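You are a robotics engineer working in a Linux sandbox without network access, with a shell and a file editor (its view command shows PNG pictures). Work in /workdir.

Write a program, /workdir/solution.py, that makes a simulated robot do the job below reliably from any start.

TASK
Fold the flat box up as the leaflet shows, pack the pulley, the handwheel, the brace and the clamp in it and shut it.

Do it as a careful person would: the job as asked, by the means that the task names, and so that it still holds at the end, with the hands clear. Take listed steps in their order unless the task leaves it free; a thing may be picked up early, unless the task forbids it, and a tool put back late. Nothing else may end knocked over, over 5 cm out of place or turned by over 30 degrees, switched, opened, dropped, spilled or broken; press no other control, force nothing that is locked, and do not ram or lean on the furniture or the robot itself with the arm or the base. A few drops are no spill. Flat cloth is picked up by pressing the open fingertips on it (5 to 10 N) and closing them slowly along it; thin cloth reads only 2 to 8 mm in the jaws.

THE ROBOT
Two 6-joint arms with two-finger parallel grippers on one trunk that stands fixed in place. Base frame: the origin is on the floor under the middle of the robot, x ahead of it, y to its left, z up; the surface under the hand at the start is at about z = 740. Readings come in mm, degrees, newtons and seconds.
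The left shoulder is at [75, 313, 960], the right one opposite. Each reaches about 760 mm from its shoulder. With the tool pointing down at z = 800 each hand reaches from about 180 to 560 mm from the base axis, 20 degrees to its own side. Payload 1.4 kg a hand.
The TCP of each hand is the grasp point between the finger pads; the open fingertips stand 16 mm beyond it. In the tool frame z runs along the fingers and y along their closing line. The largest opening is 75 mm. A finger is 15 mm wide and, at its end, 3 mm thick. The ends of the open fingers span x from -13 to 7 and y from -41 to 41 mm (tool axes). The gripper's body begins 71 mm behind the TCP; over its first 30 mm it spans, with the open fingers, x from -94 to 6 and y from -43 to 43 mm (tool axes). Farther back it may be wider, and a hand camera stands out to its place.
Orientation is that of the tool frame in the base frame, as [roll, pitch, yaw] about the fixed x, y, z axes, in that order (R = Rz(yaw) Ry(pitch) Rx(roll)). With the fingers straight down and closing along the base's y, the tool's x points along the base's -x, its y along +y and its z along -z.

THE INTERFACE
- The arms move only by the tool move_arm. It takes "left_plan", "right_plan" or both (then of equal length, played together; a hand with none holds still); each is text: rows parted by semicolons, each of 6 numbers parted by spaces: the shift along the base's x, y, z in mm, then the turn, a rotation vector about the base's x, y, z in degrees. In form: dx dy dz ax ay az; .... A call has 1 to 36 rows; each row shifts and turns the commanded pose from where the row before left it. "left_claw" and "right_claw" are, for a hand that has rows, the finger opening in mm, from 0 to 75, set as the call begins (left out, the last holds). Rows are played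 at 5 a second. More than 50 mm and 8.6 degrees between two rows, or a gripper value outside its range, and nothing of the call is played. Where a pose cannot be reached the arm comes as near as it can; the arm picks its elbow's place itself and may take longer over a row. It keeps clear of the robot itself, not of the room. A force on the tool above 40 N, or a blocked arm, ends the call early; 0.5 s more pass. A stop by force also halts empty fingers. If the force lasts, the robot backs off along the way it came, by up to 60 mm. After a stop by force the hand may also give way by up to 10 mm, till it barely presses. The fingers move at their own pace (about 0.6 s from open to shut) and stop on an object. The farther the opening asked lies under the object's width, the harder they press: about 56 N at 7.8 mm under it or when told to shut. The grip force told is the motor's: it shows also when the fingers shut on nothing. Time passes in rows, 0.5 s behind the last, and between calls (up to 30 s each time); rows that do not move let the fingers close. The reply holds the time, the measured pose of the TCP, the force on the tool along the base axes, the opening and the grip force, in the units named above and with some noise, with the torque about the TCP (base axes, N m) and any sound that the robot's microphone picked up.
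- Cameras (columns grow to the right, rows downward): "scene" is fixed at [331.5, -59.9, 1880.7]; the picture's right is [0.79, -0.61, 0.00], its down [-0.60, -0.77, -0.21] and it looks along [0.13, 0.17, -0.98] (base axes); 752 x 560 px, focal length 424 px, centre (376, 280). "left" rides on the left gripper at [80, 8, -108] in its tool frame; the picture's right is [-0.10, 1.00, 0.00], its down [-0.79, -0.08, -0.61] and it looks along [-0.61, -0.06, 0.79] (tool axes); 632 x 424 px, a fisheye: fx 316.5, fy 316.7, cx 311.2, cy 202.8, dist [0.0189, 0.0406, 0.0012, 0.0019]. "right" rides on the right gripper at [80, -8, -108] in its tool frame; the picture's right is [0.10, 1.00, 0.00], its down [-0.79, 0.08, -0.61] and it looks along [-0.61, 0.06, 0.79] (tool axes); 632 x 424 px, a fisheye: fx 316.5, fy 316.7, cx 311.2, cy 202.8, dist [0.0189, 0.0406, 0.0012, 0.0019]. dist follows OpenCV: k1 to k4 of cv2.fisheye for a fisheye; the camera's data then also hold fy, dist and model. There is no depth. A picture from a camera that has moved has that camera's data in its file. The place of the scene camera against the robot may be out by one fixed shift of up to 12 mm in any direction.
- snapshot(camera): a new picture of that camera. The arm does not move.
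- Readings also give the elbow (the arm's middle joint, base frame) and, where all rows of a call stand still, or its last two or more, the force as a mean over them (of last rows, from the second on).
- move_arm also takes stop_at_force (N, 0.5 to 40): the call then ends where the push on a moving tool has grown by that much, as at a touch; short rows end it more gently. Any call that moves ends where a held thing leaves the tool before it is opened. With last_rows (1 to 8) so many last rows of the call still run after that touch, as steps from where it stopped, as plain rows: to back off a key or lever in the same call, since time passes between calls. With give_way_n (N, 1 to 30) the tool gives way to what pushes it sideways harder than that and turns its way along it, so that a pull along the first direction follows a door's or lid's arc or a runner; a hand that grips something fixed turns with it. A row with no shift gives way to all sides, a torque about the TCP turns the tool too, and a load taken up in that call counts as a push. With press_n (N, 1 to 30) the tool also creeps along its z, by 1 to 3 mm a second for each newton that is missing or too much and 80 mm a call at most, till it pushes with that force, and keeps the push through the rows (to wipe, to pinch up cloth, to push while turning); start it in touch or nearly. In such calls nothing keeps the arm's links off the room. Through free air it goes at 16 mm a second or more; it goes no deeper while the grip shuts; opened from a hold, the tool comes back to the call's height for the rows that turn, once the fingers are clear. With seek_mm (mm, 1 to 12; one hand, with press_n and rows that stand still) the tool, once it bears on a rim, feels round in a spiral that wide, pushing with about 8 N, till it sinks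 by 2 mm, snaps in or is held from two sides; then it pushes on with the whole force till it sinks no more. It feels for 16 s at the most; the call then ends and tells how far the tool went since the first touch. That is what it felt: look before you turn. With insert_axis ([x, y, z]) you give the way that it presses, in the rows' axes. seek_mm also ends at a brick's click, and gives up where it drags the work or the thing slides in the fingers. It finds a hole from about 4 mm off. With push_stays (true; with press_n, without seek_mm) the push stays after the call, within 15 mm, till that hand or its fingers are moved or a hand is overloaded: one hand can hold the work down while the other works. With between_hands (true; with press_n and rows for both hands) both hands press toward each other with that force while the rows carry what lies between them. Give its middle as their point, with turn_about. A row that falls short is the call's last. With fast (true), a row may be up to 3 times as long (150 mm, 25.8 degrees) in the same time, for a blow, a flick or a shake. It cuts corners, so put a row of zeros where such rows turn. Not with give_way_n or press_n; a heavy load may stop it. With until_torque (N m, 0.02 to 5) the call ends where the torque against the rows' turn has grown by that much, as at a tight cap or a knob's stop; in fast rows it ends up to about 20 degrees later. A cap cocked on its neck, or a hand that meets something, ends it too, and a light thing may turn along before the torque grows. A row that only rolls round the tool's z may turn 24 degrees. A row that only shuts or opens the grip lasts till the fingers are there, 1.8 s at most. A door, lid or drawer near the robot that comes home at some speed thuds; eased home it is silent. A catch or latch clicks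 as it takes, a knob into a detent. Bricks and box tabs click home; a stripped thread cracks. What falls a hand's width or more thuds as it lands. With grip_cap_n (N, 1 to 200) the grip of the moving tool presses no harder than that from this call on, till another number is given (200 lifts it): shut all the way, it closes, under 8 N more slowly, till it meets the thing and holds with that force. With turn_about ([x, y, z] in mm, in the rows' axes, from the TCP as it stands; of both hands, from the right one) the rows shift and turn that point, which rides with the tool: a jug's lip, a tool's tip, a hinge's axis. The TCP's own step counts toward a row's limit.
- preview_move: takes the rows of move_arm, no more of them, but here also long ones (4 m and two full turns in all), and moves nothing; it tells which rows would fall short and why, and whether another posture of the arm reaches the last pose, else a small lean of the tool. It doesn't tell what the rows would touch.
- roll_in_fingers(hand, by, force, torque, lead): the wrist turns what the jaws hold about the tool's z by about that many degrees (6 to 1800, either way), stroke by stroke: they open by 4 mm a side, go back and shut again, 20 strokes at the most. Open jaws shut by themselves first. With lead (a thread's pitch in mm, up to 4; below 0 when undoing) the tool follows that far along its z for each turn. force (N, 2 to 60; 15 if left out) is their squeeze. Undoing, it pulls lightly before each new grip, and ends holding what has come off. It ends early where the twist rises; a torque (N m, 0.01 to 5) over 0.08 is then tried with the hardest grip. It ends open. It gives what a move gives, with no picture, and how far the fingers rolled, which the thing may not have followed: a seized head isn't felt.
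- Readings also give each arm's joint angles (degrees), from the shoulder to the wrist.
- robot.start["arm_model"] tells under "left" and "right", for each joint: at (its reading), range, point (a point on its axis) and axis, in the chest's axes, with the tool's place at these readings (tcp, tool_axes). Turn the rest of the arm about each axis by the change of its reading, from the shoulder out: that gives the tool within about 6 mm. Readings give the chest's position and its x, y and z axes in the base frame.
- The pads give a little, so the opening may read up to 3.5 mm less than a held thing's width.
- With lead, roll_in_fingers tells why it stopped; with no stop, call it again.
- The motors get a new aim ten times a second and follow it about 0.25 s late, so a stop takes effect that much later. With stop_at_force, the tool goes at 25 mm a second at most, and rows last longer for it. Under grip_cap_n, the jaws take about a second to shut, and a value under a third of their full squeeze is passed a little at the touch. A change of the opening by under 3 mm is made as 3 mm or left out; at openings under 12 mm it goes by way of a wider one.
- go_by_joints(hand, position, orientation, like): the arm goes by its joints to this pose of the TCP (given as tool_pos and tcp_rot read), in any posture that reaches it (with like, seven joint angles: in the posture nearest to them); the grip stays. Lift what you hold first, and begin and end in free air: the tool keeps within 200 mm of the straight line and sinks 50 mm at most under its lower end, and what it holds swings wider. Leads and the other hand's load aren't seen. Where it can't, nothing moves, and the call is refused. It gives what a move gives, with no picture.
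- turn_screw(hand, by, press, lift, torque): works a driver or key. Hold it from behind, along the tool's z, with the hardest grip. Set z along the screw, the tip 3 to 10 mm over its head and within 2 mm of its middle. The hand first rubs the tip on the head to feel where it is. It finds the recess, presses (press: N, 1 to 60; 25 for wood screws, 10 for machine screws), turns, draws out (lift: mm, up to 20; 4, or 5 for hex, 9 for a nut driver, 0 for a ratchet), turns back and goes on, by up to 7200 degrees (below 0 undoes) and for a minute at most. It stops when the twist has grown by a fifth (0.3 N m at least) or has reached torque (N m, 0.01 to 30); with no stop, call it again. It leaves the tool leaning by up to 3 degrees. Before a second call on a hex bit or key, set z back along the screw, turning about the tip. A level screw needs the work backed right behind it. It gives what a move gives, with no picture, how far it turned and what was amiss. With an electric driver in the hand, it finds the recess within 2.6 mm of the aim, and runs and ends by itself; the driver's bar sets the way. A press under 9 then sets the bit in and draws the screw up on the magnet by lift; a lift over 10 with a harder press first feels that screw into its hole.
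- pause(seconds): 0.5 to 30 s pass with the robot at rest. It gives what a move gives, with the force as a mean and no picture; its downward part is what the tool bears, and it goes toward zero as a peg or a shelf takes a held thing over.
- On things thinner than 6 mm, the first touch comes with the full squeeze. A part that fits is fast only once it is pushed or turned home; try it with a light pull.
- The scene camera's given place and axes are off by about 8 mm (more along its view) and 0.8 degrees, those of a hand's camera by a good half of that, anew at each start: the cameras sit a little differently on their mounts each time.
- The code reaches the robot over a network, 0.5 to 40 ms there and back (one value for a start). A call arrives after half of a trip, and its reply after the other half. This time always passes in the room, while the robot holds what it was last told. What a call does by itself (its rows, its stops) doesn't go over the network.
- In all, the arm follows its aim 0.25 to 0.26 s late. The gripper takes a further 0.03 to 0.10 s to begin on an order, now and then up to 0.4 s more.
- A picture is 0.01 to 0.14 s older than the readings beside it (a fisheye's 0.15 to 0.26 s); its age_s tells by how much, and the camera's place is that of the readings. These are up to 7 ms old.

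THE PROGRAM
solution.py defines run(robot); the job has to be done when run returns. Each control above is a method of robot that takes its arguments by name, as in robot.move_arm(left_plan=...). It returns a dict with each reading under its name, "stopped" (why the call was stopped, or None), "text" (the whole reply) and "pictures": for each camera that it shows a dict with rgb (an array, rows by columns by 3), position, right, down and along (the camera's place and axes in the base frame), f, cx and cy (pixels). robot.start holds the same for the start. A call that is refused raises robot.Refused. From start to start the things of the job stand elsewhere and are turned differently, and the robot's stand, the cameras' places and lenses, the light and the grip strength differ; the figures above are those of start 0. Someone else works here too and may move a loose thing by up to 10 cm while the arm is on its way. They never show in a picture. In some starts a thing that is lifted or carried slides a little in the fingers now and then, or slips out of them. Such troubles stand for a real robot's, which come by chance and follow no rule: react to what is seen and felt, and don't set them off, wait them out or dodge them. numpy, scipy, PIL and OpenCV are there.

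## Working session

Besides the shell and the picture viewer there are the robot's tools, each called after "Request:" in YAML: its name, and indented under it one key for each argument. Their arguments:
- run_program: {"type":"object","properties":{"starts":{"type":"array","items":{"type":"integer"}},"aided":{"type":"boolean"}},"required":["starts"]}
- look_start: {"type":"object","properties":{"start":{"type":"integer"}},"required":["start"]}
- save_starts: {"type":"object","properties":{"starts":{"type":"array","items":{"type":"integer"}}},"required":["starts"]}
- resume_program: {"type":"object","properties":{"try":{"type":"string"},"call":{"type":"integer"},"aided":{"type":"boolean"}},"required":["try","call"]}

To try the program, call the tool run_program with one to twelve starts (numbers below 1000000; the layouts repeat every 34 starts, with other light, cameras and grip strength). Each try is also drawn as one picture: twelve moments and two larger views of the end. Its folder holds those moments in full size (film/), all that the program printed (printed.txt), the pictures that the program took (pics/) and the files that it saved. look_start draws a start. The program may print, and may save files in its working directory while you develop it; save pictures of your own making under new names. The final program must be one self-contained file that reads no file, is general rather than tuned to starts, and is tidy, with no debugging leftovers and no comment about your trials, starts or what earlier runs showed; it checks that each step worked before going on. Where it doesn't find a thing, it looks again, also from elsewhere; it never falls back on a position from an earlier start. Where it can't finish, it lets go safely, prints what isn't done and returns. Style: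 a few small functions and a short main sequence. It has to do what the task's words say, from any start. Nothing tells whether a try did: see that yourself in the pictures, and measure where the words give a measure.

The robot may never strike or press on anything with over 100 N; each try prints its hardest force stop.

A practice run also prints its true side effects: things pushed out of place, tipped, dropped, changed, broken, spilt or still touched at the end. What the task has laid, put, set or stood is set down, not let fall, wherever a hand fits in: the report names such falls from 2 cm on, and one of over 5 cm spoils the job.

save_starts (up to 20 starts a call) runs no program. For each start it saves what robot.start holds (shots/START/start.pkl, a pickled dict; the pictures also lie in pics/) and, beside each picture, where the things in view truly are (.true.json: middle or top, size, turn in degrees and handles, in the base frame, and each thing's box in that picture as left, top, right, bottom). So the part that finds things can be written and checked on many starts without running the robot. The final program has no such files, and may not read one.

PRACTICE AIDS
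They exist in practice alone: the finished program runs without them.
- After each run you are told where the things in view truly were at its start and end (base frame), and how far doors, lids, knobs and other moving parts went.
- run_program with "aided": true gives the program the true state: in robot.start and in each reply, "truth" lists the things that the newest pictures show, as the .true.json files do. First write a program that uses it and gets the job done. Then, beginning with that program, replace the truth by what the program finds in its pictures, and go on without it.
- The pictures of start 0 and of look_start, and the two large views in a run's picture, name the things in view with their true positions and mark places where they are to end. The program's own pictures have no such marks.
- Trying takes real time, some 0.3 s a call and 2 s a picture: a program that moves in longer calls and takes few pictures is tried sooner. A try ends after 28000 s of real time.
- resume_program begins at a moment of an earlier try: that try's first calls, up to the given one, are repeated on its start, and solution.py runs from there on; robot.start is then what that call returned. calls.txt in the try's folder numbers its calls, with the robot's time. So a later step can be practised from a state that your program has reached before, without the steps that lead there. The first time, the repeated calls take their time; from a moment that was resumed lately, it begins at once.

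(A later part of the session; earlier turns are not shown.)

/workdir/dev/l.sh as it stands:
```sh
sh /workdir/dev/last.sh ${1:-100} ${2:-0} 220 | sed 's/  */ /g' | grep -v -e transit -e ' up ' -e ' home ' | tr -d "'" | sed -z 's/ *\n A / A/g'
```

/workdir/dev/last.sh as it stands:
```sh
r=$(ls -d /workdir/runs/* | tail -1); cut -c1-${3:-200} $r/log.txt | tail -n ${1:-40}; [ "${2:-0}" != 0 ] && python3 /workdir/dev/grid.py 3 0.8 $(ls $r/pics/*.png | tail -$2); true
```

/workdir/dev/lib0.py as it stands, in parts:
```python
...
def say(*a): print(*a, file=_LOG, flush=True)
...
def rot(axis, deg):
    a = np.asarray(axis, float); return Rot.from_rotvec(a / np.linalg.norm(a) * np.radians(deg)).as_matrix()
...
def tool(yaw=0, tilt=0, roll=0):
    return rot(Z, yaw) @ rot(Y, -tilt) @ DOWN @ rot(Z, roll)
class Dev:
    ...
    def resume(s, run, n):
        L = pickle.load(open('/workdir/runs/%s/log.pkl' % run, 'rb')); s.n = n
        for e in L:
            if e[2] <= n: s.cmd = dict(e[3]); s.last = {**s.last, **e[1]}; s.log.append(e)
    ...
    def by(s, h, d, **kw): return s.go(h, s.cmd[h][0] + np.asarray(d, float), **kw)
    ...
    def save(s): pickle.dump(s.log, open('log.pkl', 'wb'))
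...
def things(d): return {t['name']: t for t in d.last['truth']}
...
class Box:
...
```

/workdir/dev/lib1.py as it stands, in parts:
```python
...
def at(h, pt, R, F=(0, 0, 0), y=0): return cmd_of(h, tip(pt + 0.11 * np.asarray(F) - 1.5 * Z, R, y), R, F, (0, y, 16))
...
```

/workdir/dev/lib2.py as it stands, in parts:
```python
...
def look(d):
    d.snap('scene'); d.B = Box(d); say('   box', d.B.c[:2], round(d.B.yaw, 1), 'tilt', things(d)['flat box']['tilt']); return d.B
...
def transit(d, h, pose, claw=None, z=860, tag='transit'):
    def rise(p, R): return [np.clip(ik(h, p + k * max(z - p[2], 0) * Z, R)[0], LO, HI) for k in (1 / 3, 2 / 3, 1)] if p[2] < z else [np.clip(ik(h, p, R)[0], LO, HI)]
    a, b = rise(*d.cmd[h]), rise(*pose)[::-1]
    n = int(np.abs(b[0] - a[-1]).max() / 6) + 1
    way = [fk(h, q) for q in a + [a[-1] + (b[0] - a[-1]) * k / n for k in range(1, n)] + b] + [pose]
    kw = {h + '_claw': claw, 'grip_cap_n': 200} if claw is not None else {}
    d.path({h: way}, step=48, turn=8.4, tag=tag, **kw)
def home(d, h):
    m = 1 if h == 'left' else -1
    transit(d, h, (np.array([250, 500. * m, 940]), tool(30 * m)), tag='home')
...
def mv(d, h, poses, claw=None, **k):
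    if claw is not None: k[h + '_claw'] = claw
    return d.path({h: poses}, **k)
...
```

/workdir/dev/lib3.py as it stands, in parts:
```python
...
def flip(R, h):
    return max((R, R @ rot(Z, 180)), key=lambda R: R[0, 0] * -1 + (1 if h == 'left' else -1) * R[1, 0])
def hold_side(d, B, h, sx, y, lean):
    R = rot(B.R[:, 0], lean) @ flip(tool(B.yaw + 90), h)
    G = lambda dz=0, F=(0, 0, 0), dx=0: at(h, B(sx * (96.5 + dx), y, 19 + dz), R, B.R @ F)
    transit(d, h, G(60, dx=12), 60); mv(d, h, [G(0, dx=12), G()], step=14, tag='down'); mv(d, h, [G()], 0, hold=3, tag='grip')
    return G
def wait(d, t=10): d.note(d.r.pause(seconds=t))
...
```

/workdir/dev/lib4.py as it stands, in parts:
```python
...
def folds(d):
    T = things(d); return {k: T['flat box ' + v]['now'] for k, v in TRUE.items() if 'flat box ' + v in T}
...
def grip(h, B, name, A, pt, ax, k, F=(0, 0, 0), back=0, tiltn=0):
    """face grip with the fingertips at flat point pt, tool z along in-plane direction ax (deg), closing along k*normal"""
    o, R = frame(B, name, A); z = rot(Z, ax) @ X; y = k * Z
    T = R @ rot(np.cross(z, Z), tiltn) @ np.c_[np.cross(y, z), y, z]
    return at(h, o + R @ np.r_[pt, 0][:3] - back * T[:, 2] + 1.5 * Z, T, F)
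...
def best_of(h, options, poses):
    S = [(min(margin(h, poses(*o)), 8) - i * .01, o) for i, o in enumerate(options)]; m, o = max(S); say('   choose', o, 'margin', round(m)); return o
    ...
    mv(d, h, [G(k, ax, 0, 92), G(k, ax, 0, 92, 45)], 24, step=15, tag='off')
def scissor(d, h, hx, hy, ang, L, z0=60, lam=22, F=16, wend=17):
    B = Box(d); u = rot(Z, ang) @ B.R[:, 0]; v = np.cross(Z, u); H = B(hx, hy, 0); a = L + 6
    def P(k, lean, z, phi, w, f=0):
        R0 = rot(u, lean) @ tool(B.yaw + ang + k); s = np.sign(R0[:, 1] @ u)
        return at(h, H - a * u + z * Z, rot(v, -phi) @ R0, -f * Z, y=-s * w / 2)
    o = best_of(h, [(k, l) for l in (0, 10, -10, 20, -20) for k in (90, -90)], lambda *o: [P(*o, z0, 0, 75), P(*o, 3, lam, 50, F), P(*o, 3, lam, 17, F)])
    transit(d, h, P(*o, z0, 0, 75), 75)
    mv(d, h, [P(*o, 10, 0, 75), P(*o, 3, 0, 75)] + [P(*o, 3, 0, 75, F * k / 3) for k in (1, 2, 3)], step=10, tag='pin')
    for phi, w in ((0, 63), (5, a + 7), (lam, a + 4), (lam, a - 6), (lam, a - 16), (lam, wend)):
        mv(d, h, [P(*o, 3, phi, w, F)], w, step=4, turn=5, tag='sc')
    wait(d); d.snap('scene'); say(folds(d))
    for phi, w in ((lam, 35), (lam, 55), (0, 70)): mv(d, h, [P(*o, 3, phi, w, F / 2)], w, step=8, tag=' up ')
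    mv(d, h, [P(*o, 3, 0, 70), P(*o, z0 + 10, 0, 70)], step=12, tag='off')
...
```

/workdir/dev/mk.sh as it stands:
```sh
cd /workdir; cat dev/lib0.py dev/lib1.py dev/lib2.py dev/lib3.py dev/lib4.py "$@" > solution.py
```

Request:
resume_program:
  try: "062_start5"
  call: 386
  aided: true

```text
start 5: the program ran to its end; ended at 935 s after 31 calls; force stops 0; side effects: none; picture: runs/063_start5/film.png
truly, at the start (base frame, mm): flat box middle [483.0, -30.0, 741.0], turned 174.0 degrees; pulley middle [395.0, 237.0, 753.0], turned 27.0 degrees; flat box inside top [483.0, -31.0, 743.0], turned 174.0 degrees; handwheel middle [465.0, 272.0, 753.0], turned 37.0 degrees; brace middle [360.0, 306.0, 753.0], turned 19.0 degrees; clamp middle [429.0, 342.0, 753.0], turned 52.0 degrees; order tray middle [412.0, 289.0, 745.0], turned 27.0 degrees; flat box right side middle [363.0, -16.0, 741.0], turned to 0.0 degrees (shut 90.0, open 0.0); flat box right back ear middle [351.0, -123.0, 741.0], turned to 0.0 degrees (shut 90.0, open 0.0); flat box right front ear middle [375.0, 93.0, 741.0], turned to -0.0 degrees (shut 90.0, open 0.0); flat box right lid wing middle [349.0, -230.0, 741.0], turned to 0.0 degrees (shut 90.0, open 0.0); flat box inner wall middle [501.0, 132.0, 741.0], turned to 0.0 degrees (shut 90.0, open 0.0); flat box back wall middle [471.0, -137.0, 741.0], turned to -0.0 degrees (shut 90.0, open 0.0); flat box wall top middle [498.0, 105.0, 741.0], turned to -0.0 degrees (shut 90.0, open 0.0); flat box front wall middle [495.0, 78.0, 741.0], turned to -0.0 degrees (shut 90.0, open 0.0); flat box lid middle [459.0, -240.0, 741.0], turned to 0.0 degrees (shut 90.0, open 0.0)
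truly, at the end (base frame, mm): flat box middle [417.0, -89.0, 741.0], turned 178.0 degrees; pulley middle [395.0, 237.0, 753.0], turned 27.0 degrees; flat box inside top [417.0, -91.0, 743.0], turned 178.0 degrees; handwheel middle [465.0, 272.0, 753.0], turned 37.0 degrees; brace middle [360.0, 306.0, 753.0], turned 19.0 degrees; clamp middle [429.0, 342.0, 753.0], turned 52.0 degrees; flat box lid flap middle [406.0, -389.0, 768.0], turned to 57.0 degrees (shut 90.0, open 0.0); flat box right lid wing middle [317.0, -299.0, 767.0], turned to 88.5 degrees (shut 90.0, open 0.0); folded teal t-shirt middle [461.0, -641.0, 771.0], turned -89.0 degrees; folded teal t-shirt middle [470.0, -637.0, 750.0], turned -91.0 degrees; flat box lid middle [409.0, -300.0, 748.0], turned to -1.5 degrees (shut 90.0, open 0.0); order tray middle [412.0, 289.0, 745.0], turned 27.0 degrees; flat box left lid wing middle [501.0, -306.0, 767.0], turned to 88.2 degrees (shut 90.0, open 0.0); flat box right back ear middle [344.0, -169.0, 766.0], turned to 85.3 degrees (shut 90.0, open 0.0); flat box back wall middle [413.0, -197.0, 743.0], turned to 3.9 degrees (shut 90.0, open 0.0); fan carrier middle [636.0, 639.0, 764.0], turned 0.0 degrees
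truly, parts that move: flat box right side turns from 90 (shut) to 0 (open) degrees: 0 at the start, 0 to 88.7 on the way, 88.7 at the end; flat box right back ear turns from 90 (shut) to 0 (open) degrees: 0 at the start, 0 to 85.6 on the way, 85.3 at the end; flat box right front ear turns from 90 (shut) to 0 (open) degrees: -0 at the start, -0 to -0 on the way, -0 at the end; flat box right lid wing turns from 90 (shut) to 0 (open) degrees: 0 at the start, 0 to 148.6 on the way, 88.5 at the end; flat box inner wall turns from 90 (shut) to 0 (open) degrees: 0 at the start, 0 to 98.3 on the way, 98.3 at the end; flat box back wall turns from 90 (shut) to 0 (open) degrees: -0 at the start, -0 to 31.8 on the way, 3.9 at the end; flat box wall top turns from 90 (shut) to 0 (open) degrees: -0 at the start, -0 to 80.7 on the way, 80.7 at the end; flat box front wall turns from 90 (shut) to 0 (open) degrees: -0 at the start, -0 to 89.5 on the way, 89.5 at the end
```

```bash
cd /workdir; sh dev/l.sh 200 | cut -c1-200; tail -1 runs/063*/calls.txt | cut -c1-60
```

```text
387 l tip [ 29 -53 9] F [ 4 -4 1] w 59.4 g 0 {inner wall: 98.3, front wall: 89.5, wall top: 80.7, left front ear: 89.6, right side: 88.7, left side: 88.7, right back ear: 85.4, left back ear: 85.2, 
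388 l tip [ 36 -78 77] F [ 5 -4 0] w 59.4 g 0 
 box [415. -85.] 178.0 tilt 0
flap margin 42 lean 0 90
 pinch -24/66/7/17/1
 lift -26/66/14/20/10 -26/65/9/24/20 -26/63/10/25/31 -26/63/10/24/31 -22/75/0/-1/8
 box [415. -87.] 178.0 tilt 0
403 pin l tip [ 1 161 -4] F [ -4 4 -25] w 69.1 g 0 
 box [416.7 -89.3] 178.0 tilt 4
{inner: 98.3, back: 3.6, lid: 0.1, flap: 7.8, sideR: 88.7, sideL: 88.7, wingR: 88.5, wingL: 88.2, bearR: 85.3, bearL: 85.1}
 choose (90, 0, 25) margin 8
407 down r tip [ 0 308 11] F [ 3 -2 2] w 50.0 g 0 
408 load r tip [ 0 303 13] F [-2 -3 -1] w 50.4 g 2 {lid flap: 9.2}
409 push r tip [ 0 301 16] F [ 2 -9 -1] w 50.4 g 3 {lid flap: 14.5}
410 push r tip [ 0 291 29] F [ 4 -10 -2] w 50.4 g 4 {lid flap: 43.4}
411 push r tip [ -1 252 22] F [ 4 -4 0] w 50.4 g 1 {lid flap: 117.7}
413 off r tip [ 0 287 71] F [0 0 1] w 50.0 g 0 {lid flap: 57.0}
 box [417. -89.] 178.0 tilt 0
{back: 3.9, lid: -1.5, flap: 57.0, wingR: 88.5, wingL: 88.2, bearR: 85.3}
417 935.2 s snapshot
```

```bash
cd /workdir; python3 - <<'E'
s=open('dev/lib4.py').read()
s=s.replace("(lam, a - 16), (lam, wend)):","(lam, a - 16), (lam, wend), *extra):").replace("F=16, wend=17):","F=16, wend=17, extra=((12, 14),)):")
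s+='''
def lidpt(a, b, s, off=4):
    a, g = np.radians([a, a + b]); return 84 + 48 * np.cos(a) + s * np.cos(g) + off * np.sin(g), 1.5 + 48 * np.sin(a) + s * np.sin(g) - off * np.cos(g)
def close_lid(d, h='right', x=45):
    B = look(d); A = folds(d); G0 = hold_side(d, B, 'left', 1, -50, 45); mv(d, 'left', [G0(0, (0, 0, -15))], step=8, tag='hold'); B = look(d); f = A['flap']
    G = lambda k, ax, a, b, back=0: grip(h, B, 'flap', dict(back=a, lid=b, flap=f - (a + b) / 8), (20, 305), ax, k, back=back)
    o = best_of(h, [(k, ax) for ax in (-90, -100, -80, -110, -70) for k in (1, -1)], lambda *o: [G(*o, 0, 0, 50), G(*o, 25, 22), G(*o, 10, 10, 50)])
    transit(d, h, G(*o, 0, 0, 50), 30); mv(d, h, [G(*o, 0, 0)], step=14, tag=' up '); mv(d, h, [G(*o, 0, 0)], 0, hold=3, tag='grip')
    mv(d, h, [G(*o, 25 * t, 22 * t) for t in np.linspace(0, 1, 7)], hold=1, tag='raise'); wait(d)
    mv(d, h, [G(*o, 18, 15), G(*o, 11, 10)], tag=' up '); mv(d, h, [G(*o, 11, 10), G(*o, 11, 10, 50)], 30, step=14, tag='off')
    def P(k, t, y, z, lean, fy=0, fz=0): return at(h, B(x, y, z), rot(B.R[:, 1], t) @ rot(B.R[:, 0], -lean) @ tool(B.yaw + k), B.R @ [0, fy, fz])
    o = best_of(h, [(k, t) for t in (0, 10, 20, 30) for k in (0, 180)], lambda *o: [P(*o, 330, 90, 50), P(*o, 320, 12, 55), P(*o, *lidpt(60, 45, 130), 50), P(*o, *lidpt(90, 20, 38), 60), P(*o, *lidpt(90, 90, 60), 30)])
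    transit(d, h, P(*o, 335, 90, 50), 0); mv(d, h, [P(*o, 330, 14, 55), P(*o, 255, 14, 55)], step=14, tag='under')
    mv(d, h, [P(*o, *lidpt(a, .8 * a, 130), 55, -1.5 * np.sin(np.radians(1.8 * a)), 1) for a in range(20, 61, 8)], step=14, tag='sweep')
    mv(d, h, [P(*o, *lidpt(a, b, s), 58, -f) for a, b, s, f in ((65, 35, 100, 2), (75, 25, 70, 3), (85, 20, 45, 5), (90, 25, 38, 7))], step=10, hold=1, tag='slide'); d.snap('scene'); say(folds(d))
    d.o = o; return P, o, G0
'''
open('dev/lib4.py','w').write(s)
E
cat > dev/e30.py <<'E'
def run(robot):
    d = Dev(robot); d.resume('063_start5', 417); d.B = B = Box(d); h = 'right'
    scissor(d, h, 0, 290, 90, 39.2); home(d, h); d.snap('right'); say(folds(d))
    look0 = d.snap
    def snap(cam, tag=''):
        old = {t['name']: t for t in d.last['truth']}; r = look0(cam); d.last['truth'] = list({**old, **things(d)}.values()); return r
    d.snap = snap
    P, o, G0 = close_lid(d)
    for b, lean, fy, fz in ((35, 55, -7, -3), (45, 52, -7, -4), (55, 48, -6, -5)):
        mv(d, h, [P(*o, *lidpt(90, b, 38), lean, fy, fz)], step=4, hold=1, tag='fold')
    d.snap('scene'); say(folds(d)); d.snap('left')
    d.save()
E
sh dev/mk.sh dev/e30.py
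```

```text
(no output)
```

Request:
resume_program:
  try: "063_start5"
  call: 417
  aided: true

```text
start 5: the program ran to its end; ended at 1017 s after 40 calls; force stops 0; side effects: flatbox roll is still touched; flatbox lid is still touched; flatbox right side is still touched; flatbox flap is still touched; flatbox right dust is still touched; picture: runs/064_start5/film.png
truly, at the start (base frame, mm): flat box middle [483.0, -30.0, 741.0], turned 174.0 degrees; pulley middle [395.0, 237.0, 753.0], turned 27.0 degrees; flat box inside top [483.0, -31.0, 743.0], turned 174.0 degrees; handwheel middle [465.0, 272.0, 753.0], turned 37.0 degrees; brace middle [360.0, 306.0, 753.0], turned 19.0 degrees; clamp middle [429.0, 342.0, 753.0], turned 52.0 degrees; order tray middle [412.0, 289.0, 745.0], turned 27.0 degrees; flat box right side middle [363.0, -16.0, 741.0], turned to 0.0 degrees (shut 90.0, open 0.0); flat box right back ear middle [351.0, -123.0, 741.0], turned to 0.0 degrees (shut 90.0, open 0.0); flat box right front ear middle [375.0, 93.0, 741.0], turned to -0.0 degrees (shut 90.0, open 0.0); flat box right lid wing middle [349.0, -230.0, 741.0], turned to 0.0 degrees (shut 90.0, open 0.0); flat box inner wall middle [501.0, 132.0, 741.0], turned to 0.0 degrees (shut 90.0, open 0.0); flat box back wall middle [471.0, -137.0, 741.0], turned to -0.0 degrees (shut 90.0, open 0.0); flat box wall top middle [498.0, 105.0, 741.0], turned to -0.0 degrees (shut 90.0, open 0.0); flat box front wall middle [495.0, 78.0, 741.0], turned to -0.0 degrees (shut 90.0, open 0.0); flat box lid middle [459.0, -240.0, 741.0], turned to 0.0 degrees (shut 90.0, open 0.0)
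truly, at the end (base frame, mm): flat box middle [421.0, -70.0, 741.0], turned 178.0 degrees; pulley middle [395.0, 237.0, 753.0], turned 27.0 degrees; handwheel middle [465.0, 272.0, 753.0], turned 37.0 degrees; brace middle [360.0, 306.0, 753.0], turned 19.0 degrees; clamp middle [429.0, 342.0, 753.0], turned 52.0 degrees; flat box right side middle [325.0, -67.0, 766.0], turned to 89.9 degrees (shut 90.0, open 0.0); flat box lid middle [420.0, -97.0, 845.0], turned to 44.7 degrees (shut 90.0, open 0.0); flat box right lid wing middle [328.0, -79.0, 834.0], turned to 86.4 degrees (shut 90.0, open 0.0); flat box right back ear middle [349.0, -148.0, 765.0], turned to 91.7 degrees (shut 90.0, open 0.0); flat box back wall middle [418.0, -154.0, 766.0], turned to 90.6 degrees (shut 90.0, open 0.0); flat box inner wall middle [424.0, 7.0, 767.0], turned to 98.3 degrees (shut 90.0, open 0.0); flat box front wall middle [424.0, 14.0, 766.0], turned to 89.4 degrees (shut 90.0, open 0.0); flat box wall top middle [424.0, 11.0, 790.0], turned to 80.7 degrees (shut 90.0, open 0.0); flat box lid flap middle [423.0, -22.0, 897.0], turned to 55.0 degrees (shut 90.0, open 0.0); flat box left lid wing middle [513.0, -85.0, 834.0], turned to 88.1 degrees (shut 90.0, open 0.0); order tray middle [412.0, 289.0, 745.0], turned 27.0 degrees
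truly, parts that move: flat box right side turns from 90 (shut) to 0 (open) degrees: 0 at the start, 0 to 90.1 on the way, 89.9 at the end; flat box right back ear turns from 90 (shut) to 0 (open) degrees: 0 at the start, 0 to 91.7 on the way, 91.7 at the end; flat box right front ear turns from 90 (shut) to 0 (open) degrees: -0 at the start, -0 to -0 on the way, -0 at the end; flat box right lid wing turns from 90 (shut) to 0 (open) degrees: 0 at the start, 0 to 88.5 on the way, 86.4 at the end; flat box inner wall turns from 90 (shut) to 0 (open) degrees: 0 at the start, 0 to 98.4 on the way, 98.3 at the end; flat box back wall turns from 90 (shut) to 0 (open) degrees: -0 at the start, -0 to 90.6 on the way, 90.6 at the end; flat box wall top turns from 90 (shut) to 0 (open) degrees: -0 at the start, -0 to 80.7 on the way, 80.7 at the end; flat box front wall turns from 90 (shut) to 0 (open) degrees: -0 at the start, -0 to 89.5 on the way, 89.4 at the end
```

```bash
cd /workdir; sh dev/l.sh 200 | cut -c1-200; tail -1 runs/064*/calls.txt | cut -c1-60
```

```text
 choose (90, 0) margin 8
419 pin r tip [ -3 285 -1] F [ 2 -1 -16] w 74.9 g 0 
420 sc r tip [ -3 279 -1] F [ 0 -1 -16] w 63.0 g 0 {lid flap: 61.2}
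421 sc r tip [ -4 275 2] F [ 3 -2 -17] w 51.8 g 0 {lid flap: 80.8}
422 sc r tip [ -3 271 9] F [ -3 -2 -13] w 48.2 g 0 {lid flap: 98.9, right side: 88.7}
423 sc r tip [ -3 268 7] F [ -1 -3 -15] w 39.2 g 0 {lid flap: 110.9}
424 sc r tip [ -4 265 6] F [ 2 -2 -14] w 29.2 g 1 {lid flap: 118.7}
425 sc r tip [ -4 263 4] F [ -3 -5 -13] w 17.6 g 2 {lid flap: 134.8}
426 sc r tip [ -4 265 5] F [ 2 1 -17] w 14.8 g 7 
{back: 3.8, lid: -0.1, flap: 134.8, sideR: 88.7, sideL: 88.7, wingR: 88.5, wingL: 88.2, bearR: 85.0, bearL: 84.8}
432 off r tip [ 0 282 69] F [-2 1 1] w 70.6 g 0 {lid: -2.2}
{back: 3.8, lid: -2.2, flap: 73.8, wingR: 88.4, wingL: 88.2, bearR: 85.0}
 box [417. -78.] 178.0 tilt 0
437 down l tip [ 94 -43 23] F [-5 1 -4] w 59.4 g 0 {back wall: 5.6}
438 grip l tip [ 93 -45 21] F [-1 0 -3] w 2.2 g 58 
439 hold l tip [ 95 -48 17] F [ -2 2 -24] w 2.2 g 58 {right side: 90.1}
 box [419.6 -70. ] 177.6 tilt 0
 choose (1, -90) margin 8
443 grip r tip [ 20 294 18] F [-3 1 0] w 2.2 g 57 {lid flap: 70.7}
444 raise r tip [ 19 230 152] F [-4 -1 1] w 2.2 g 58 {lid flap: 68.1, lid: 7.1}
447 off r tip [ 20 276 131] F [ 3 -1 1] w 29.9 g 0 {lid flap: 69.2}
 choose (180, 10) margin 8
449 under r tip [ 45 257 11] F [ 2 -3 3] w 0.0 g 44 
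450 sweep r tip [ 44 70 169] F [ 5 -3 0] w 0.0 g 44 {lid: 16.0, right back ear: 89.2, back wall: 83.7}
451 slide r tip [46 68 91] F [-1 -3 -2] w 0.0 g 44 {lid: 21.2, back wall: 90.5, left back ear: 90.1}
{front: 89.4, top: 80.7, inner: 98.3, back: 90.5, lid: 21.2, flap: 69.2, sideR: 89.9, wingR: 88.4, bearR: 90.0, bearL: 90.1}
453 fold r tip [46 61 86] F [-1 -2 -2] w 0.0 g 44 {lid: 30.5}
454 fold r tip [46 55 82] F [ 2 -2 -2] w 0.0 g 44 {lid: 40.2}
455 fold r tip [47 52 79] F [-1 -8 -9] w 0.0 g 44 {lid: 44.7, right lid wing: 86.4, right back ear: 91.7, left back ear: 91.6, lid flap: 55.0}
{front: 89.4, top: 80.7, inner: 98.3, back: 90.6, lid: 44.7, flap: 55.0, sideR: 89.9, wingR: 86.4, bearR: 91.7, bearL: 91.7}
457 1017.0 s snapshot
```

```bash
cd /workdir; cat >> dev/lib4.py <<'E'
def remember(d):
    look0 = d.snap
    def snap(cam, tag=''):
        old = things(d); r = look0(cam); d.last['truth'] = list({**old, **things(d)}.values()); return r
    d.snap = snap
E
cat > dev/e31.py <<'E'
def run(robot):
    d = Dev(robot); d.resume('063_start5', 417); d.B = B = Box(d); h = 'right'; remember(d)
    scissor(d, h, 0, 290, 90, 41, F=28, lam=28, extra=((18, 15),)); home(d, h); d.snap('right'); say(folds(d))
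    P, o, G0 = close_lid(d)
    mv(d, 'left', [G0(0), G0(10, dx=5)], 30, hold=1, tag=' up '); d.by('left', [0, 50, 50]); home(d, 'left'); look(d); say(folds(d))
    d.save()
E
sh dev/mk.sh dev/e31.py
```

```text
(no output)
```

Request:
resume_program:
  try: "063_start5"
  call: 417
  aided: true

```text
start 5: the program ran to its end; ended at 1026 s after 39 calls; force stops 0; side effects: flatbox lid is still touched; picture: runs/065_start5/film.png
truly, at the start (base frame, mm): flat box middle [483.0, -30.0, 741.0], turned 174.0 degrees; pulley middle [395.0, 237.0, 753.0], turned 27.0 degrees; flat box inside top [483.0, -31.0, 743.0], turned 174.0 degrees; handwheel middle [465.0, 272.0, 753.0], turned 37.0 degrees; brace middle [360.0, 306.0, 753.0], turned 19.0 degrees; clamp middle [429.0, 342.0, 753.0], turned 52.0 degrees; order tray middle [412.0, 289.0, 745.0], turned 27.0 degrees; flat box right side middle [363.0, -16.0, 741.0], turned to 0.0 degrees (shut 90.0, open 0.0); flat box right back ear middle [351.0, -123.0, 741.0], turned to 0.0 degrees (shut 90.0, open 0.0); flat box right front ear middle [375.0, 93.0, 741.0], turned to -0.0 degrees (shut 90.0, open 0.0); flat box right lid wing middle [349.0, -230.0, 741.0], turned to 0.0 degrees (shut 90.0, open 0.0); flat box inner wall middle [501.0, 132.0, 741.0], turned to 0.0 degrees (shut 90.0, open 0.0); flat box back wall middle [471.0, -137.0, 741.0], turned to -0.0 degrees (shut 90.0, open 0.0); flat box wall top middle [498.0, 105.0, 741.0], turned to -0.0 degrees (shut 90.0, open 0.0); flat box front wall middle [495.0, 78.0, 741.0], turned to -0.0 degrees (shut 90.0, open 0.0); flat box lid middle [459.0, -240.0, 741.0], turned to 0.0 degrees (shut 90.0, open 0.0)
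truly, at the end (base frame, mm): flat box middle [431.0, 32.0, 741.0], turned 173.0 degrees; pulley middle [395.0, 237.0, 753.0], turned 27.0 degrees; flat box inside top [430.0, 31.0, 743.0], turned 173.0 degrees; handwheel middle [465.0, 272.0, 753.0], turned 37.0 degrees; brace middle [360.0, 306.0, 753.0], turned 19.0 degrees; clamp middle [429.0, 342.0, 753.0], turned 52.0 degrees; flat box lid middle [409.0, -135.0, 837.0], turned to 2.4 degrees (shut 90.0, open 0.0); flat box right lid wing middle [319.0, -111.0, 851.0], turned to 88.4 degrees (shut 90.0, open 0.0); flat box lid flap middle [405.0, -169.0, 907.0], turned to 96.9 degrees (shut 90.0, open 0.0); flat box back wall middle [418.0, -67.0, 759.0], turned to 46.9 degrees (shut 90.0, open 0.0); flat box left lid wing middle [503.0, -135.0, 851.0], turned to 88.1 degrees (shut 90.0, open 0.0); flat box right back ear middle [351.0, -40.0, 765.0], turned to 87.1 degrees (shut 90.0, open 0.0); flat box left back ear middle [490.0, -59.0, 766.0], turned to 85.6 degrees (shut 90.0, open 0.0); flat box right side middle [335.0, 45.0, 766.0], turned to 90.4 degrees (shut 90.0, open 0.0); flat box left side middle [527.0, 20.0, 766.0], turned to 88.7 degrees (shut 90.0, open 0.0); flat box wall top middle [441.0, 113.0, 790.0], turned to 80.7 degrees (shut 90.0, open 0.0)
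truly, parts that move: flat box right side turns from 90 (shut) to 0 (open) degrees: 0 at the start, 0 to 90.5 on the way, 90.4 at the end; flat box right back ear turns from 90 (shut) to 0 (open) degrees: 0 at the start, 0 to 90 on the way, 87.1 at the end; flat box right front ear turns from 90 (shut) to 0 (open) degrees: -0 at the start, -0 to -0 on the way, -0 at the end; flat box right lid wing turns from 90 (shut) to 0 (open) degrees: 0 at the start, 0 to 88.5 on the way, 88.4 at the end; flat box inner wall turns from 90 (shut) to 0 (open) degrees: 0 at the start, 0 to 98.3 on the way, 98.3 at the end; flat box back wall turns from 90 (shut) to 0 (open) degrees: -0 at the start, -0 to 90.5 on the way, 46.9 at the end; flat box wall top turns from 90 (shut) to 0 (open) degrees: -0 at the start, -0 to 80.7 on the way, 80.7 at the end; flat box front wall turns from 90 (shut) to 0 (open) degrees: -0 at the start, -0 to 89.5 on the way, 89.5 at the end
```

```bash
cd /workdir; sh dev/l.sh 200 | cut -c1-200; tail -1 runs/065*/calls.txt | cut -c1-60
```

```text
 choose (90, 0) margin 8
419 pin r tip [ -2 284 -2] F [ 0 -1 -29] w 74.9 g 0 
420 sc r tip [ -3 276 -3] F [ -2 -1 -28] w 62.6 g 0 {lid flap: 64.4}
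421 sc r tip [ -2 272 0] F [ 2 -2 -28] w 53.6 g 0 {lid flap: 83.1, right side: 88.7}
422 sc r tip [ -3 266 10] F [ -1 0 -29] w 49.7 g 0 {lid flap: 105.4}
423 sc r tip [ -3 262 8] F [ -1 0 -30] w 40.0 g 0 {lid flap: 120.2}
424 sc r tip [ -3 258 5] F [ -1 1 -28] w 30.6 g 0 {lid flap: 141.1}
425 sc r tip [ -3 252 2] F [ -1 0 -30] w 16.9 g 0 {lid flap: 163.7}
426 sc r tip [ -3 254 1] F [ -1 2 -29] w 16.6 g 0 {lid flap: 168.1}
{back: 3.7, lid: -0.0, flap: 168.0, sideR: 88.7, sideL: 88.7, wingR: 88.5, wingL: 88.2, bearR: 85.2, bearL: 85.1}
432 off r tip [ -1 279 69] F [-2 0 2] w 69.8 g 0 {lid: -1.9}
{back: 3.9, lid: -1.9, flap: 100.7, wingR: 88.4, wingL: 88.2, bearR: 85.2}
 box [417. -89.] 178.0 tilt 0
437 down l tip [ 94 -43 23] F [-3 0 -4] w 59.4 g 0 {back wall: 5.8}
438 grip l tip [ 93 -46 21] F [ 1 -2 -2] w 2.2 g 58 
439 hold l tip [ 95 -49 17] F [ -1 1 -22] w 2.2 g 58 {right side: 89.9}
 box [418.6 -80.2] 177.5 tilt 0
 choose (1, -100) margin 8
443 grip r tip [ 19 290 18] F [-1 0 -1] w 2.2 g 58 {lid flap: 98.6}
444 raise r tip [ 19 226 150] F [-5 -4 0] w 2.2 g 58 {lid flap: 95.3, lid: 8.3}
447 off r tip [ 28 248 123] F [-3 -2 0] w 29.9 g 0 
 choose (180, 20) margin 8
449 under r tip [ 34 273 3] F [ 2 -16 -2] w 0.0 g 44 {lid: -7.8}
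450 sweep r tip [ 45 69 171] F [ 2 -3 -1] w 0.0 g 44 {lid: 16.4, right back ear: 89.2, back wall: 82.5}
451 slide r tip [47 67 91] F [ 0 -4 -4] w 0.0 g 45 {lid: 18.1, back wall: 90.5, left back ear: 90.0}
{front: 89.4, top: 80.7, inner: 98.3, back: 90.5, lid: 18.1, flap: 96.9, sideR: 90.5, wingR: 88.4, bearR: 90.0, bearL: 90.0}
454 l tip [105 -89 76] F [ 2 -2 2] w 30.2 g 0 
 box [430.7 32.3] 172.6 tilt 0
{top: 80.7, back: 46.9, lid: 2.4, flap: 96.9, sideR: 90.4, sideL: 88.7, wingR: 88.4, wingL: 88.1, bearR: 87.1, bearL: 85.6}
456 1026.2 s snapshot
```

```bash
cd /workdir; cat >> dev/lib4.py <<'E'
def shut(d, h='right', x=0):
    B = look(d); A = folds(d); a0, b0 = A['back'], A['lid']
    R = rot(B.R[:, 0], 45) @ flip(tool(B.yaw + 90), 'left'); Q = lambda y, z, f=0: at('left', B(0, y, z), R, -f * Z)
    transit(d, 'left', Q(-125, 60), 75); mv(d, 'left', [Q(-100, 12), Q(-94, 6), Q(-94, 6, 5), Q(-94, 6, 10)], step=10, tag='fence')
    def P(k, t, y, z, lean, fy=0, fz=0): return at(h, B(x, y, z), rot(B.R[:, 1], t) @ rot(B.R[:, 0], -lean) @ tool(B.yaw + k), B.R @ [0, fy, fz])
    y0, z0 = lidpt(a0, b0, 135)
    o = best_of(h, [(k, t) for t in (0, 10, 20, 30) for k in (0, 180)], lambda *o: [P(*o, y0 + 70, z0 + 20, 55), P(*o, *lidpt(75, 10, 105), 55), P(*o, *lidpt(90, 20, 38), 58), P(*o, *lidpt(90, 90, 60), 30)])
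    transit(d, h, P(*o, y0 + 70, z0 + 20, 55), 0); mv(d, h, [P(*o, y0 + 20, z0, 55)], step=14, tag='behind')
    mv(d, h, [P(*o, *lidpt(a, b, s), 56, -f) for a, b, s, f in ((a0, b0, 135, 0), ((a0 + 75) / 2, 6, 122, 1), (75, 10, 105, 2), (85, 15, 75, 3), (90, 20, 50, 4), (90, 25, 40, 5))], step=10, hold=1, tag='slide'); B = look(d)
    for b, lean, fy, fz in ((35, 55, -6, -3), (45, 52, -6, -4), (55, 48, -6, -5), (65, 44, -5, -6), (73, 40, -5, -6), (81, 36, -4, -7), (90, 32, -3, -9)):
        mv(d, h, [P(*o, *lidpt(90, b, 42), lean, fy, fz)], step=4, hold=1, tag='fold')
    d.snap('left'); say(folds(d)); return P, o, Q
E
cat > dev/e32.py <<'E'
def run(robot):
    d = Dev(robot); d.resume('065_start5', 456); d.B = B = Box(d); h = 'right'; remember(d)
    d.by(h, [0, -120, 0]); home(d, h); shut(d)
    d.save()
E
sh dev/mk.sh dev/e32.py
```

```text
(no output)
```

Request:
resume_program:
  try: "065_start5"
  call: 456
  aided: true

```text
start 5: the program crashed; ended at 1031 s after 3 calls; force stops 0; side effects: none; picture: runs/066_start5/film.png
truly, at the start (base frame, mm): flat box middle [483.0, -30.0, 741.0], turned 174.0 degrees; pulley middle [395.0, 237.0, 753.0], turned 27.0 degrees; flat box inside top [483.0, -31.0, 743.0], turned 174.0 degrees; handwheel middle [465.0, 272.0, 753.0], turned 37.0 degrees; brace middle [360.0, 306.0, 753.0], turned 19.0 degrees; clamp middle [429.0, 342.0, 753.0], turned 52.0 degrees; order tray middle [412.0, 289.0, 745.0], turned 27.0 degrees; flat box right side middle [363.0, -16.0, 741.0], turned to 0.0 degrees (shut 90.0, open 0.0); flat box right back ear middle [351.0, -123.0, 741.0], turned to 0.0 degrees (shut 90.0, open 0.0); flat box right front ear middle [375.0, 93.0, 741.0], turned to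 -0.0 degrees (shut 90.0, open 0.0); flat box right lid wing middle [349.0, -230.0, 741.0], turned to 0.0 degrees (shut 90.0, open 0.0); flat box inner wall middle [501.0, 132.0, 741.0], turned to 0.0 degrees (shut 90.0, open 0.0); flat box back wall middle [471.0, -137.0, 741.0], turned to -0.0 degrees (shut 90.0, open 0.0); flat box wall top middle [498.0, 105.0, 741.0], turned to -0.0 degrees (shut 90.0, open 0.0); flat box front wall middle [495.0, 78.0, 741.0], turned to -0.0 degrees (shut 90.0, open 0.0); flat box lid middle [459.0, -240.0, 741.0], turned to 0.0 degrees (shut 90.0, open 0.0)
truly, at the end (base frame, mm): flat box middle [431.0, 32.0, 741.0], turned 173.0 degrees; pulley middle [395.0, 237.0, 753.0], turned 27.0 degrees; flat box inside top [430.0, 31.0, 743.0], turned 173.0 degrees; handwheel middle [465.0, 272.0, 753.0], turned 37.0 degrees; brace middle [360.0, 306.0, 753.0], turned 19.0 degrees; clamp middle [429.0, 342.0, 753.0], turned 52.0 degrees; folded teal t-shirt middle [461.0, -641.0, 771.0], turned -89.0 degrees; folded teal t-shirt middle [470.0, -637.0, 750.0], turned -91.0 degrees; order tray middle [412.0, 289.0, 745.0], turned 27.0 degrees; flat box lid flap middle [400.0, -208.0, 872.0], turned to 96.9 degrees (shut 90.0, open 0.0); flat box right lid wing middle [316.0, -136.0, 830.0], turned to 88.4 degrees (shut 90.0, open 0.0); flat box lid middle [407.0, -156.0, 813.0], turned to -0.2 degrees (shut 90.0, open 0.0); fan carrier middle [636.0, 639.0, 764.0], turned 0.0 degrees; flat box left lid wing middle [499.0, -160.0, 830.0], turned to 88.1 degrees (shut 90.0, open 0.0)
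truly, parts that move: flat box right side turns from 90 (shut) to 0 (open) degrees: 0 at the start, 0 to 90.5 on the way, 90.4 at the end; flat box right back ear turns from 90 (shut) to 0 (open) degrees: 0 at the start, 0 to 90 on the way, 86 at the end; flat box right front ear turns from 90 (shut) to 0 (open) degrees: -0 at the start, -0 to -0 on the way, -0 at the end; flat box right lid wing turns from 90 (shut) to 0 (open) degrees: 0 at the start, 0 to 88.5 on the way, 88.4 at the end; flat box inner wall turns from 90 (shut) to 0 (open) degrees: 0 at the start, 0 to 98.3 on the way, 98.3 at the end; flat box back wall turns from 90 (shut) to 0 (open) degrees: -0 at the start, -0 to 90.5 on the way, 34.2 at the end; flat box wall top turns from 90 (shut) to 0 (open) degrees: -0 at the start, -0 to 80.7 on the way, 80.7 at the end; flat box front wall turns from 90 (shut) to 0 (open) degrees: -0 at the start, -0 to 89.5 on the way, 89.5 at the end
Traceback (most recent call last):
  File "solution.py", line 367, in run
    d.by(h, [0, -120, 0]); home(d, h); shut(d)
                                       ~~~~^^^
  File "solution.py", line 354, in shut
    B = look(d); A = folds(d); a0, b0 = A['back'], A['lid']
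                                        ~^^^^^^^^
KeyError: 'back'
```

```bash
cd /workdir; sh dev/l.sh 200 | cut -c1-200; tail -1 runs/066*/calls.txt | cut -c1-60
```

```text
457 r tip [ 26 303 88] F [-3 2 -1] w 0.0 g 44 {lid flap: 96.9, right lid wing: 88.4, left lid wing: 88.1, back wall: 34.2, right back ear: 86.0, left back ear: 85.5, right side: 90.4, left side: 88.7
 box [431. 32.] 173.0 tilt 0
459 1030.9 s snapshot
```

```bash
cd /workdir; cat >> dev/lib4.py <<'E'
def remember(d):
    note = d.note
    def note2(rep, tag=''):
        old = things(d); note(rep, tag); d.last['truth'] = list({**old, **things(d)}.values())
    d.note = note2
E
sh dev/mk.sh dev/e32.py
```

```text
(no output)
```

Request:
resume_program:
  try: "065_start5"
  call: 456
  aided: true

```text
start 5: the program ran to its end; ended at 1059 s after 17 calls; force stops 0; side effects: flatbox front is still touched; flatbox lid is still touched; picture: runs/067_start5/film.png
truly, at the start (base frame, mm): flat box middle [483.0, -30.0, 741.0], turned 174.0 degrees; pulley middle [395.0, 237.0, 753.0], turned 27.0 degrees; flat box inside top [483.0, -31.0, 743.0], turned 174.0 degrees; handwheel middle [465.0, 272.0, 753.0], turned 37.0 degrees; brace middle [360.0, 306.0, 753.0], turned 19.0 degrees; clamp middle [429.0, 342.0, 753.0], turned 52.0 degrees; order tray middle [412.0, 289.0, 745.0], turned 27.0 degrees; flat box right side middle [363.0, -16.0, 741.0], turned to 0.0 degrees (shut 90.0, open 0.0); flat box right back ear middle [351.0, -123.0, 741.0], turned to 0.0 degrees (shut 90.0, open 0.0); flat box right front ear middle [375.0, 93.0, 741.0], turned to -0.0 degrees (shut 90.0, open 0.0); flat box right lid wing middle [349.0, -230.0, 741.0], turned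 to 0.0 degrees (shut 90.0, open 0.0); flat box inner wall middle [501.0, 132.0, 741.0], turned to 0.0 degrees (shut 90.0, open 0.0); flat box back wall middle [471.0, -137.0, 741.0], turned to -0.0 degrees (shut 90.0, open 0.0); flat box wall top middle [498.0, 105.0, 741.0], turned to -0.0 degrees (shut 90.0, open 0.0); flat box front wall middle [495.0, 78.0, 741.0], turned to -0.0 degrees (shut 90.0, open 0.0); flat box lid middle [459.0, -240.0, 741.0], turned to 0.0 degrees (shut 90.0, open 0.0)
truly, at the end (base frame, mm): flat box middle [432.0, 42.0, 741.0], turned 172.0 degrees; pulley middle [395.0, 237.0, 753.0], turned 27.0 degrees; flat box inside top [432.0, 40.0, 743.0], turned 172.0 degrees; handwheel middle [465.0, 272.0, 753.0], turned 37.0 degrees; brace middle [360.0, 306.0, 753.0], turned 19.0 degrees; clamp middle [429.0, 342.0, 753.0], turned 52.0 degrees; flat box front wall middle [443.0, 126.0, 766.0], turned to 89.5 degrees (shut 90.0, open 0.0); flat box inner wall middle [442.0, 119.0, 767.0], turned to 98.3 degrees (shut 90.0, open 0.0); flat box wall top middle [443.0, 122.0, 790.0], turned to 80.7 degrees (shut 90.0, open 0.0); flat box back wall middle [421.0, -41.0, 766.0], turned to 90.5 degrees (shut 90.0, open 0.0); flat box lid middle [431.0, 38.0, 786.0], turned to 92.0 degrees (shut 90.0, open 0.0); flat box right front ear middle [376.0, 131.0, 765.0], turned to 89.6 degrees (shut 90.0, open 0.0); flat box right back ear middle [352.0, -28.0, 765.0], turned to 90.1 degrees (shut 90.0, open 0.0); flat box left side middle [528.0, 29.0, 766.0], turned to 89.4 degrees (shut 90.0, open 0.0); flat box right lid wing middle [340.0, 52.0, 767.0], turned to 88.4 degrees (shut 90.0, open 0.0); flat box right side middle [336.0, 55.0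, 766.0], turned to 90.3 degrees (shut 90.0, open 0.0)
truly, parts that move: flat box right side turns from 90 (shut) to 0 (open) degrees: 0 at the start, 0 to 90.4 on the way, 90.3 at the end; flat box right back ear turns from 90 (shut) to 0 (open) degrees: 0 at the start, 0 to 90.1 on the way, 90.1 at the end; flat box right front ear turns from 90 (shut) to 0 (open) degrees: -0 at the start, -0 to 89.6 on the way, 89.6 at the end; flat box right lid wing turns from 90 (shut) to 0 (open) degrees: 0 at the start, 0 to 88.4 on the way, 88.4 at the end; flat box inner wall turns from 90 (shut) to 0 (open) degrees: 0 at the start, 0 to 98.3 on the way, 98.3 at the end; flat box back wall turns from 90 (shut) to 0 (open) degrees: -0 at the start, -0 to 90.6 on the way, 90.5 at the end; flat box wall top turns from 90 (shut) to 0 (open) degrees: -0 at the start, -0 to 80.7 on the way, 80.7 at the end; flat box front wall turns from 90 (shut) to 0 (open) degrees: -0 at the start, -0 to 89.5 on the way, 89.5 at the end
```

```bash
cd /workdir; sh dev/l.sh 200 | cut -c1-200; tail -1 runs/067*/calls.txt | cut -c1-60
```

```text
457 r tip [ 26 303 89] F [-3 2 -1] w 0.0 g 44 {right lid wing: 88.4, lid flap: 96.9, back wall: 34.1, left lid wing: 88.1, right back ear: 86.0, left back ear: 85.5, right side: 90.4, left side: 88.7
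 box [430.7 32.3] 172.6 tilt 0
461 fence l tip [ 0 -98 3] F [ -5 4 -15] w 74.5 g 0 
 choose (180, 0) margin 8
463 behind r tip [ -1 259 98] F [ 2 -1 0] w 0.0 g 44 
464 slide r tip [-1 67 92] F [ 1 -2 -1] w 0.0 g 44 {lid: 7.5, back wall: 89.8, right back ear: 89.6, left back ear: 89.6}
 box [431.4 38.2] 173.4 tilt 4
466 fold r tip [-2 63 85] F [-2 -5 -3] w 0.0 g 44 {lid: 24.8}
467 fold r tip [-1 58 79] F [-2 -6 -3] w 0.0 g 44 {lid: 37.7}
468 fold r tip [-2 55 70] F [-2 -7 0] w 0.0 g 44 {lid: 49.8}
469 fold r tip [-1 52 63] F [-2 -6 -4] w 0.0 g 44 {lid: 61.0}
470 fold r tip [-1 47 60] F [-2 -4 -3] w 0.0 g 44 {lid: 70.2}
471 fold r tip [-1 45 54] F [-2 -3 -4] w 0.0 g 44 {lid: 81.3}
472 fold r tip [-1 45 47] F [-5 -5 -8] w 0.0 g 44 {lid: 92.0}
{front: 89.5, top: 80.7, inner: 98.3, back: 90.5, lid: 92.0, flap: 96.9, sideR: 90.3, sideL: 89.4, wingR: 88.4, wingL: 88.1, bearR: 90.1, bearL: 89.6}
473 1059.0 s snapshot
```

```bash
cd /workdir; cat > dev/e33.py <<'E'
def run(robot):
    d = Dev(robot); d.resume('067_start5', 473); d.B = B = Box(d); h = 'right'; remember(d)
    wait(d); say(d.last['text'][-300:])
    for k in range(4): d.by(h, [0, -4, 8], hold=1, tag='rel')
    d.by(h, [0, -20, 40], tag='rel'); d.by('left', [0, 30, 40]); home(d, 'left'); home(d, h); look(d); say(folds(d)); wait(d, 20); look(d); say(folds(d))
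    d.save()
E
sh dev/mk.sh dev/e33.py
```

```text
(no output)
```

Request:
resume_program:
  try: "067_start5"
  call: 473
  aided: true

```text
start 5: the program ran to its end; ended at 1107 s after 12 calls; force stops 0; side effects: none; picture: runs/068_start5/film.png
truly, at the start (base frame, mm): flat box middle [483.0, -30.0, 741.0], turned 174.0 degrees; pulley middle [395.0, 237.0, 753.0], turned 27.0 degrees; flat box inside top [483.0, -31.0, 743.0], turned 174.0 degrees; handwheel middle [465.0, 272.0, 753.0], turned 37.0 degrees; brace middle [360.0, 306.0, 753.0], turned 19.0 degrees; clamp middle [429.0, 342.0, 753.0], turned 52.0 degrees; order tray middle [412.0, 289.0, 745.0], turned 27.0 degrees; flat box right side middle [363.0, -16.0, 741.0], turned to 0.0 degrees (shut 90.0, open 0.0); flat box right back ear middle [351.0, -123.0, 741.0], turned to 0.0 degrees (shut 90.0, open 0.0); flat box right front ear middle [375.0, 93.0, 741.0], turned to -0.0 degrees (shut 90.0, open 0.0); flat box right lid wing middle [349.0, -230.0, 741.0], turned to 0.0 degrees (shut 90.0, open 0.0); flat box inner wall middle [501.0, 132.0, 741.0], turned to 0.0 degrees (shut 90.0, open 0.0); flat box back wall middle [471.0, -137.0, 741.0], turned to -0.0 degrees (shut 90.0, open 0.0); flat box wall top middle [498.0, 105.0, 741.0], turned to -0.0 degrees (shut 90.0, open 0.0); flat box front wall middle [495.0, 78.0, 741.0], turned to -0.0 degrees (shut 90.0, open 0.0); flat box lid middle [459.0, -240.0, 741.0], turned to 0.0 degrees (shut 90.0, open 0.0)
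truly, at the end (base frame, mm): flat box middle [431.0, 40.0, 741.0], turned 172.0 degrees; pulley middle [395.0, 237.0, 753.0], turned 27.0 degrees; handwheel middle [465.0, 272.0, 753.0], turned 37.0 degrees; brace middle [360.0, 306.0, 753.0], turned 19.0 degrees; clamp middle [429.0, 342.0, 753.0], turned 52.0 degrees; folded teal t-shirt middle [461.0, -641.0, 771.0], turned -89.0 degrees; folded teal t-shirt middle [470.0, -637.0, 750.0], turned -91.0 degrees; order tray middle [412.0, 289.0, 745.0], turned 27.0 degrees; fan carrier middle [636.0, 639.0, 764.0], turned 0.0 degrees
truly, parts that move: flat box right side turns from 90 (shut) to 0 (open) degrees: 0 at the start, 0 to 90.4 on the way, 90.2 at the end; flat box right back ear turns from 90 (shut) to 0 (open) degrees: 0 at the start, 0 to 90.1 on the way, 87.5 at the end; flat box right front ear turns from 90 (shut) to 0 (open) degrees: -0 at the start, -0 to -0 on the way, -0 at the end; flat box right lid wing turns from 90 (shut) to 0 (open) degrees: 0 at the start, 0 to 88.4 on the way, 88.3 at the end; flat box inner wall turns from 90 (shut) to 0 (open) degrees: 0 at the start, 0 to 98.3 on the way, 98.3 at the end; flat box back wall turns from 90 (shut) to 0 (open) degrees: -0 at the start, -0 to 90.6 on the way, 55.2 at the end; flat box wall top turns from 90 (shut) to 0 (open) degrees: -0 at the start, -0 to 80.7 on the way, 80.7 at the end; flat box front wall turns from 90 (shut) to 0 (open) degrees: -0 at the start, -0 to 89.5 on the way, 89.5 at the end
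```

```bash
cd /workdir; sh dev/l.sh 200 | cut -c1-200; tail -1 runs/068*/calls.txt | cut -c1-60
```

```text
]
right_gripper_width: 0.0
right_grip_force: 44.7
right_joint angles: [25.7, 47.1, 0.0, 86.3, 31.0, 63.9, 34.8]
right_elbow: [252.1, -208.1, 1139.9]
chest position: [-0.4, -0.1, 960.2]
chest axes: [[1.0, 0.0, 0.0003], [0.0, 1.0, 0.0001], [-0.0003, -0.0001, 1.0]]
stops so far: 10, the hardest at 59 N
475 rel r tip [-3 51 51] F [2 0 0] w 0.0 g 45 {front wall: 89.5, inner wall: 98.3, lid flap: 96.9, wall top: 80.7, back wall: 89.9, lid: 87.1, right back ear: 89.6, left lid wing: 88.1, left side: 89.
476 rel r tip [-3 56 58] F [3 1 0] w 0.0 g 44 {back wall: 86.4, lid: 79.0}
477 rel r tip [-3 61 65] F [3 2 0] w 0.0 g 44 {back wall: 83.7, lid: 67.8}
478 rel r tip [-4 66 72] F [1 1 2] w 0.0 g 44 {back wall: 80.8, lid: 60.8}
479 rel r tip [ -8 87 111] F [-1 0 1] w 0.0 g 44 {back wall: 55.3, lid: 57.8, right back ear: 87.6, left back ear: 87.0}
480 l tip [ 9 -125 29] F [ 3 -1 2] w 74.9 g 0 
 box [431.4 39.8] 172.2 tilt 0
{front: 89.5, top: 80.7, inner: 98.3, back: 55.2, lid: 57.8, flap: 96.9, sideR: 90.2, sideL: 89.4, wingR: 88.3, wingL: 88.1, bearR: 87.5, bearL: 87.0}
 box [431.4 39.8] 172.2 tilt 0
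{front: 89.5, top: 80.7, inner: 98.3, back: 55.2, lid: 57.8, flap: 96.9, sideR: 90.2, sideL: 89.4, wingR: 88.3, wingL: 88.1, bearR: 87.5, bearL: 87.0}
485 1106.8 s snapshot
```

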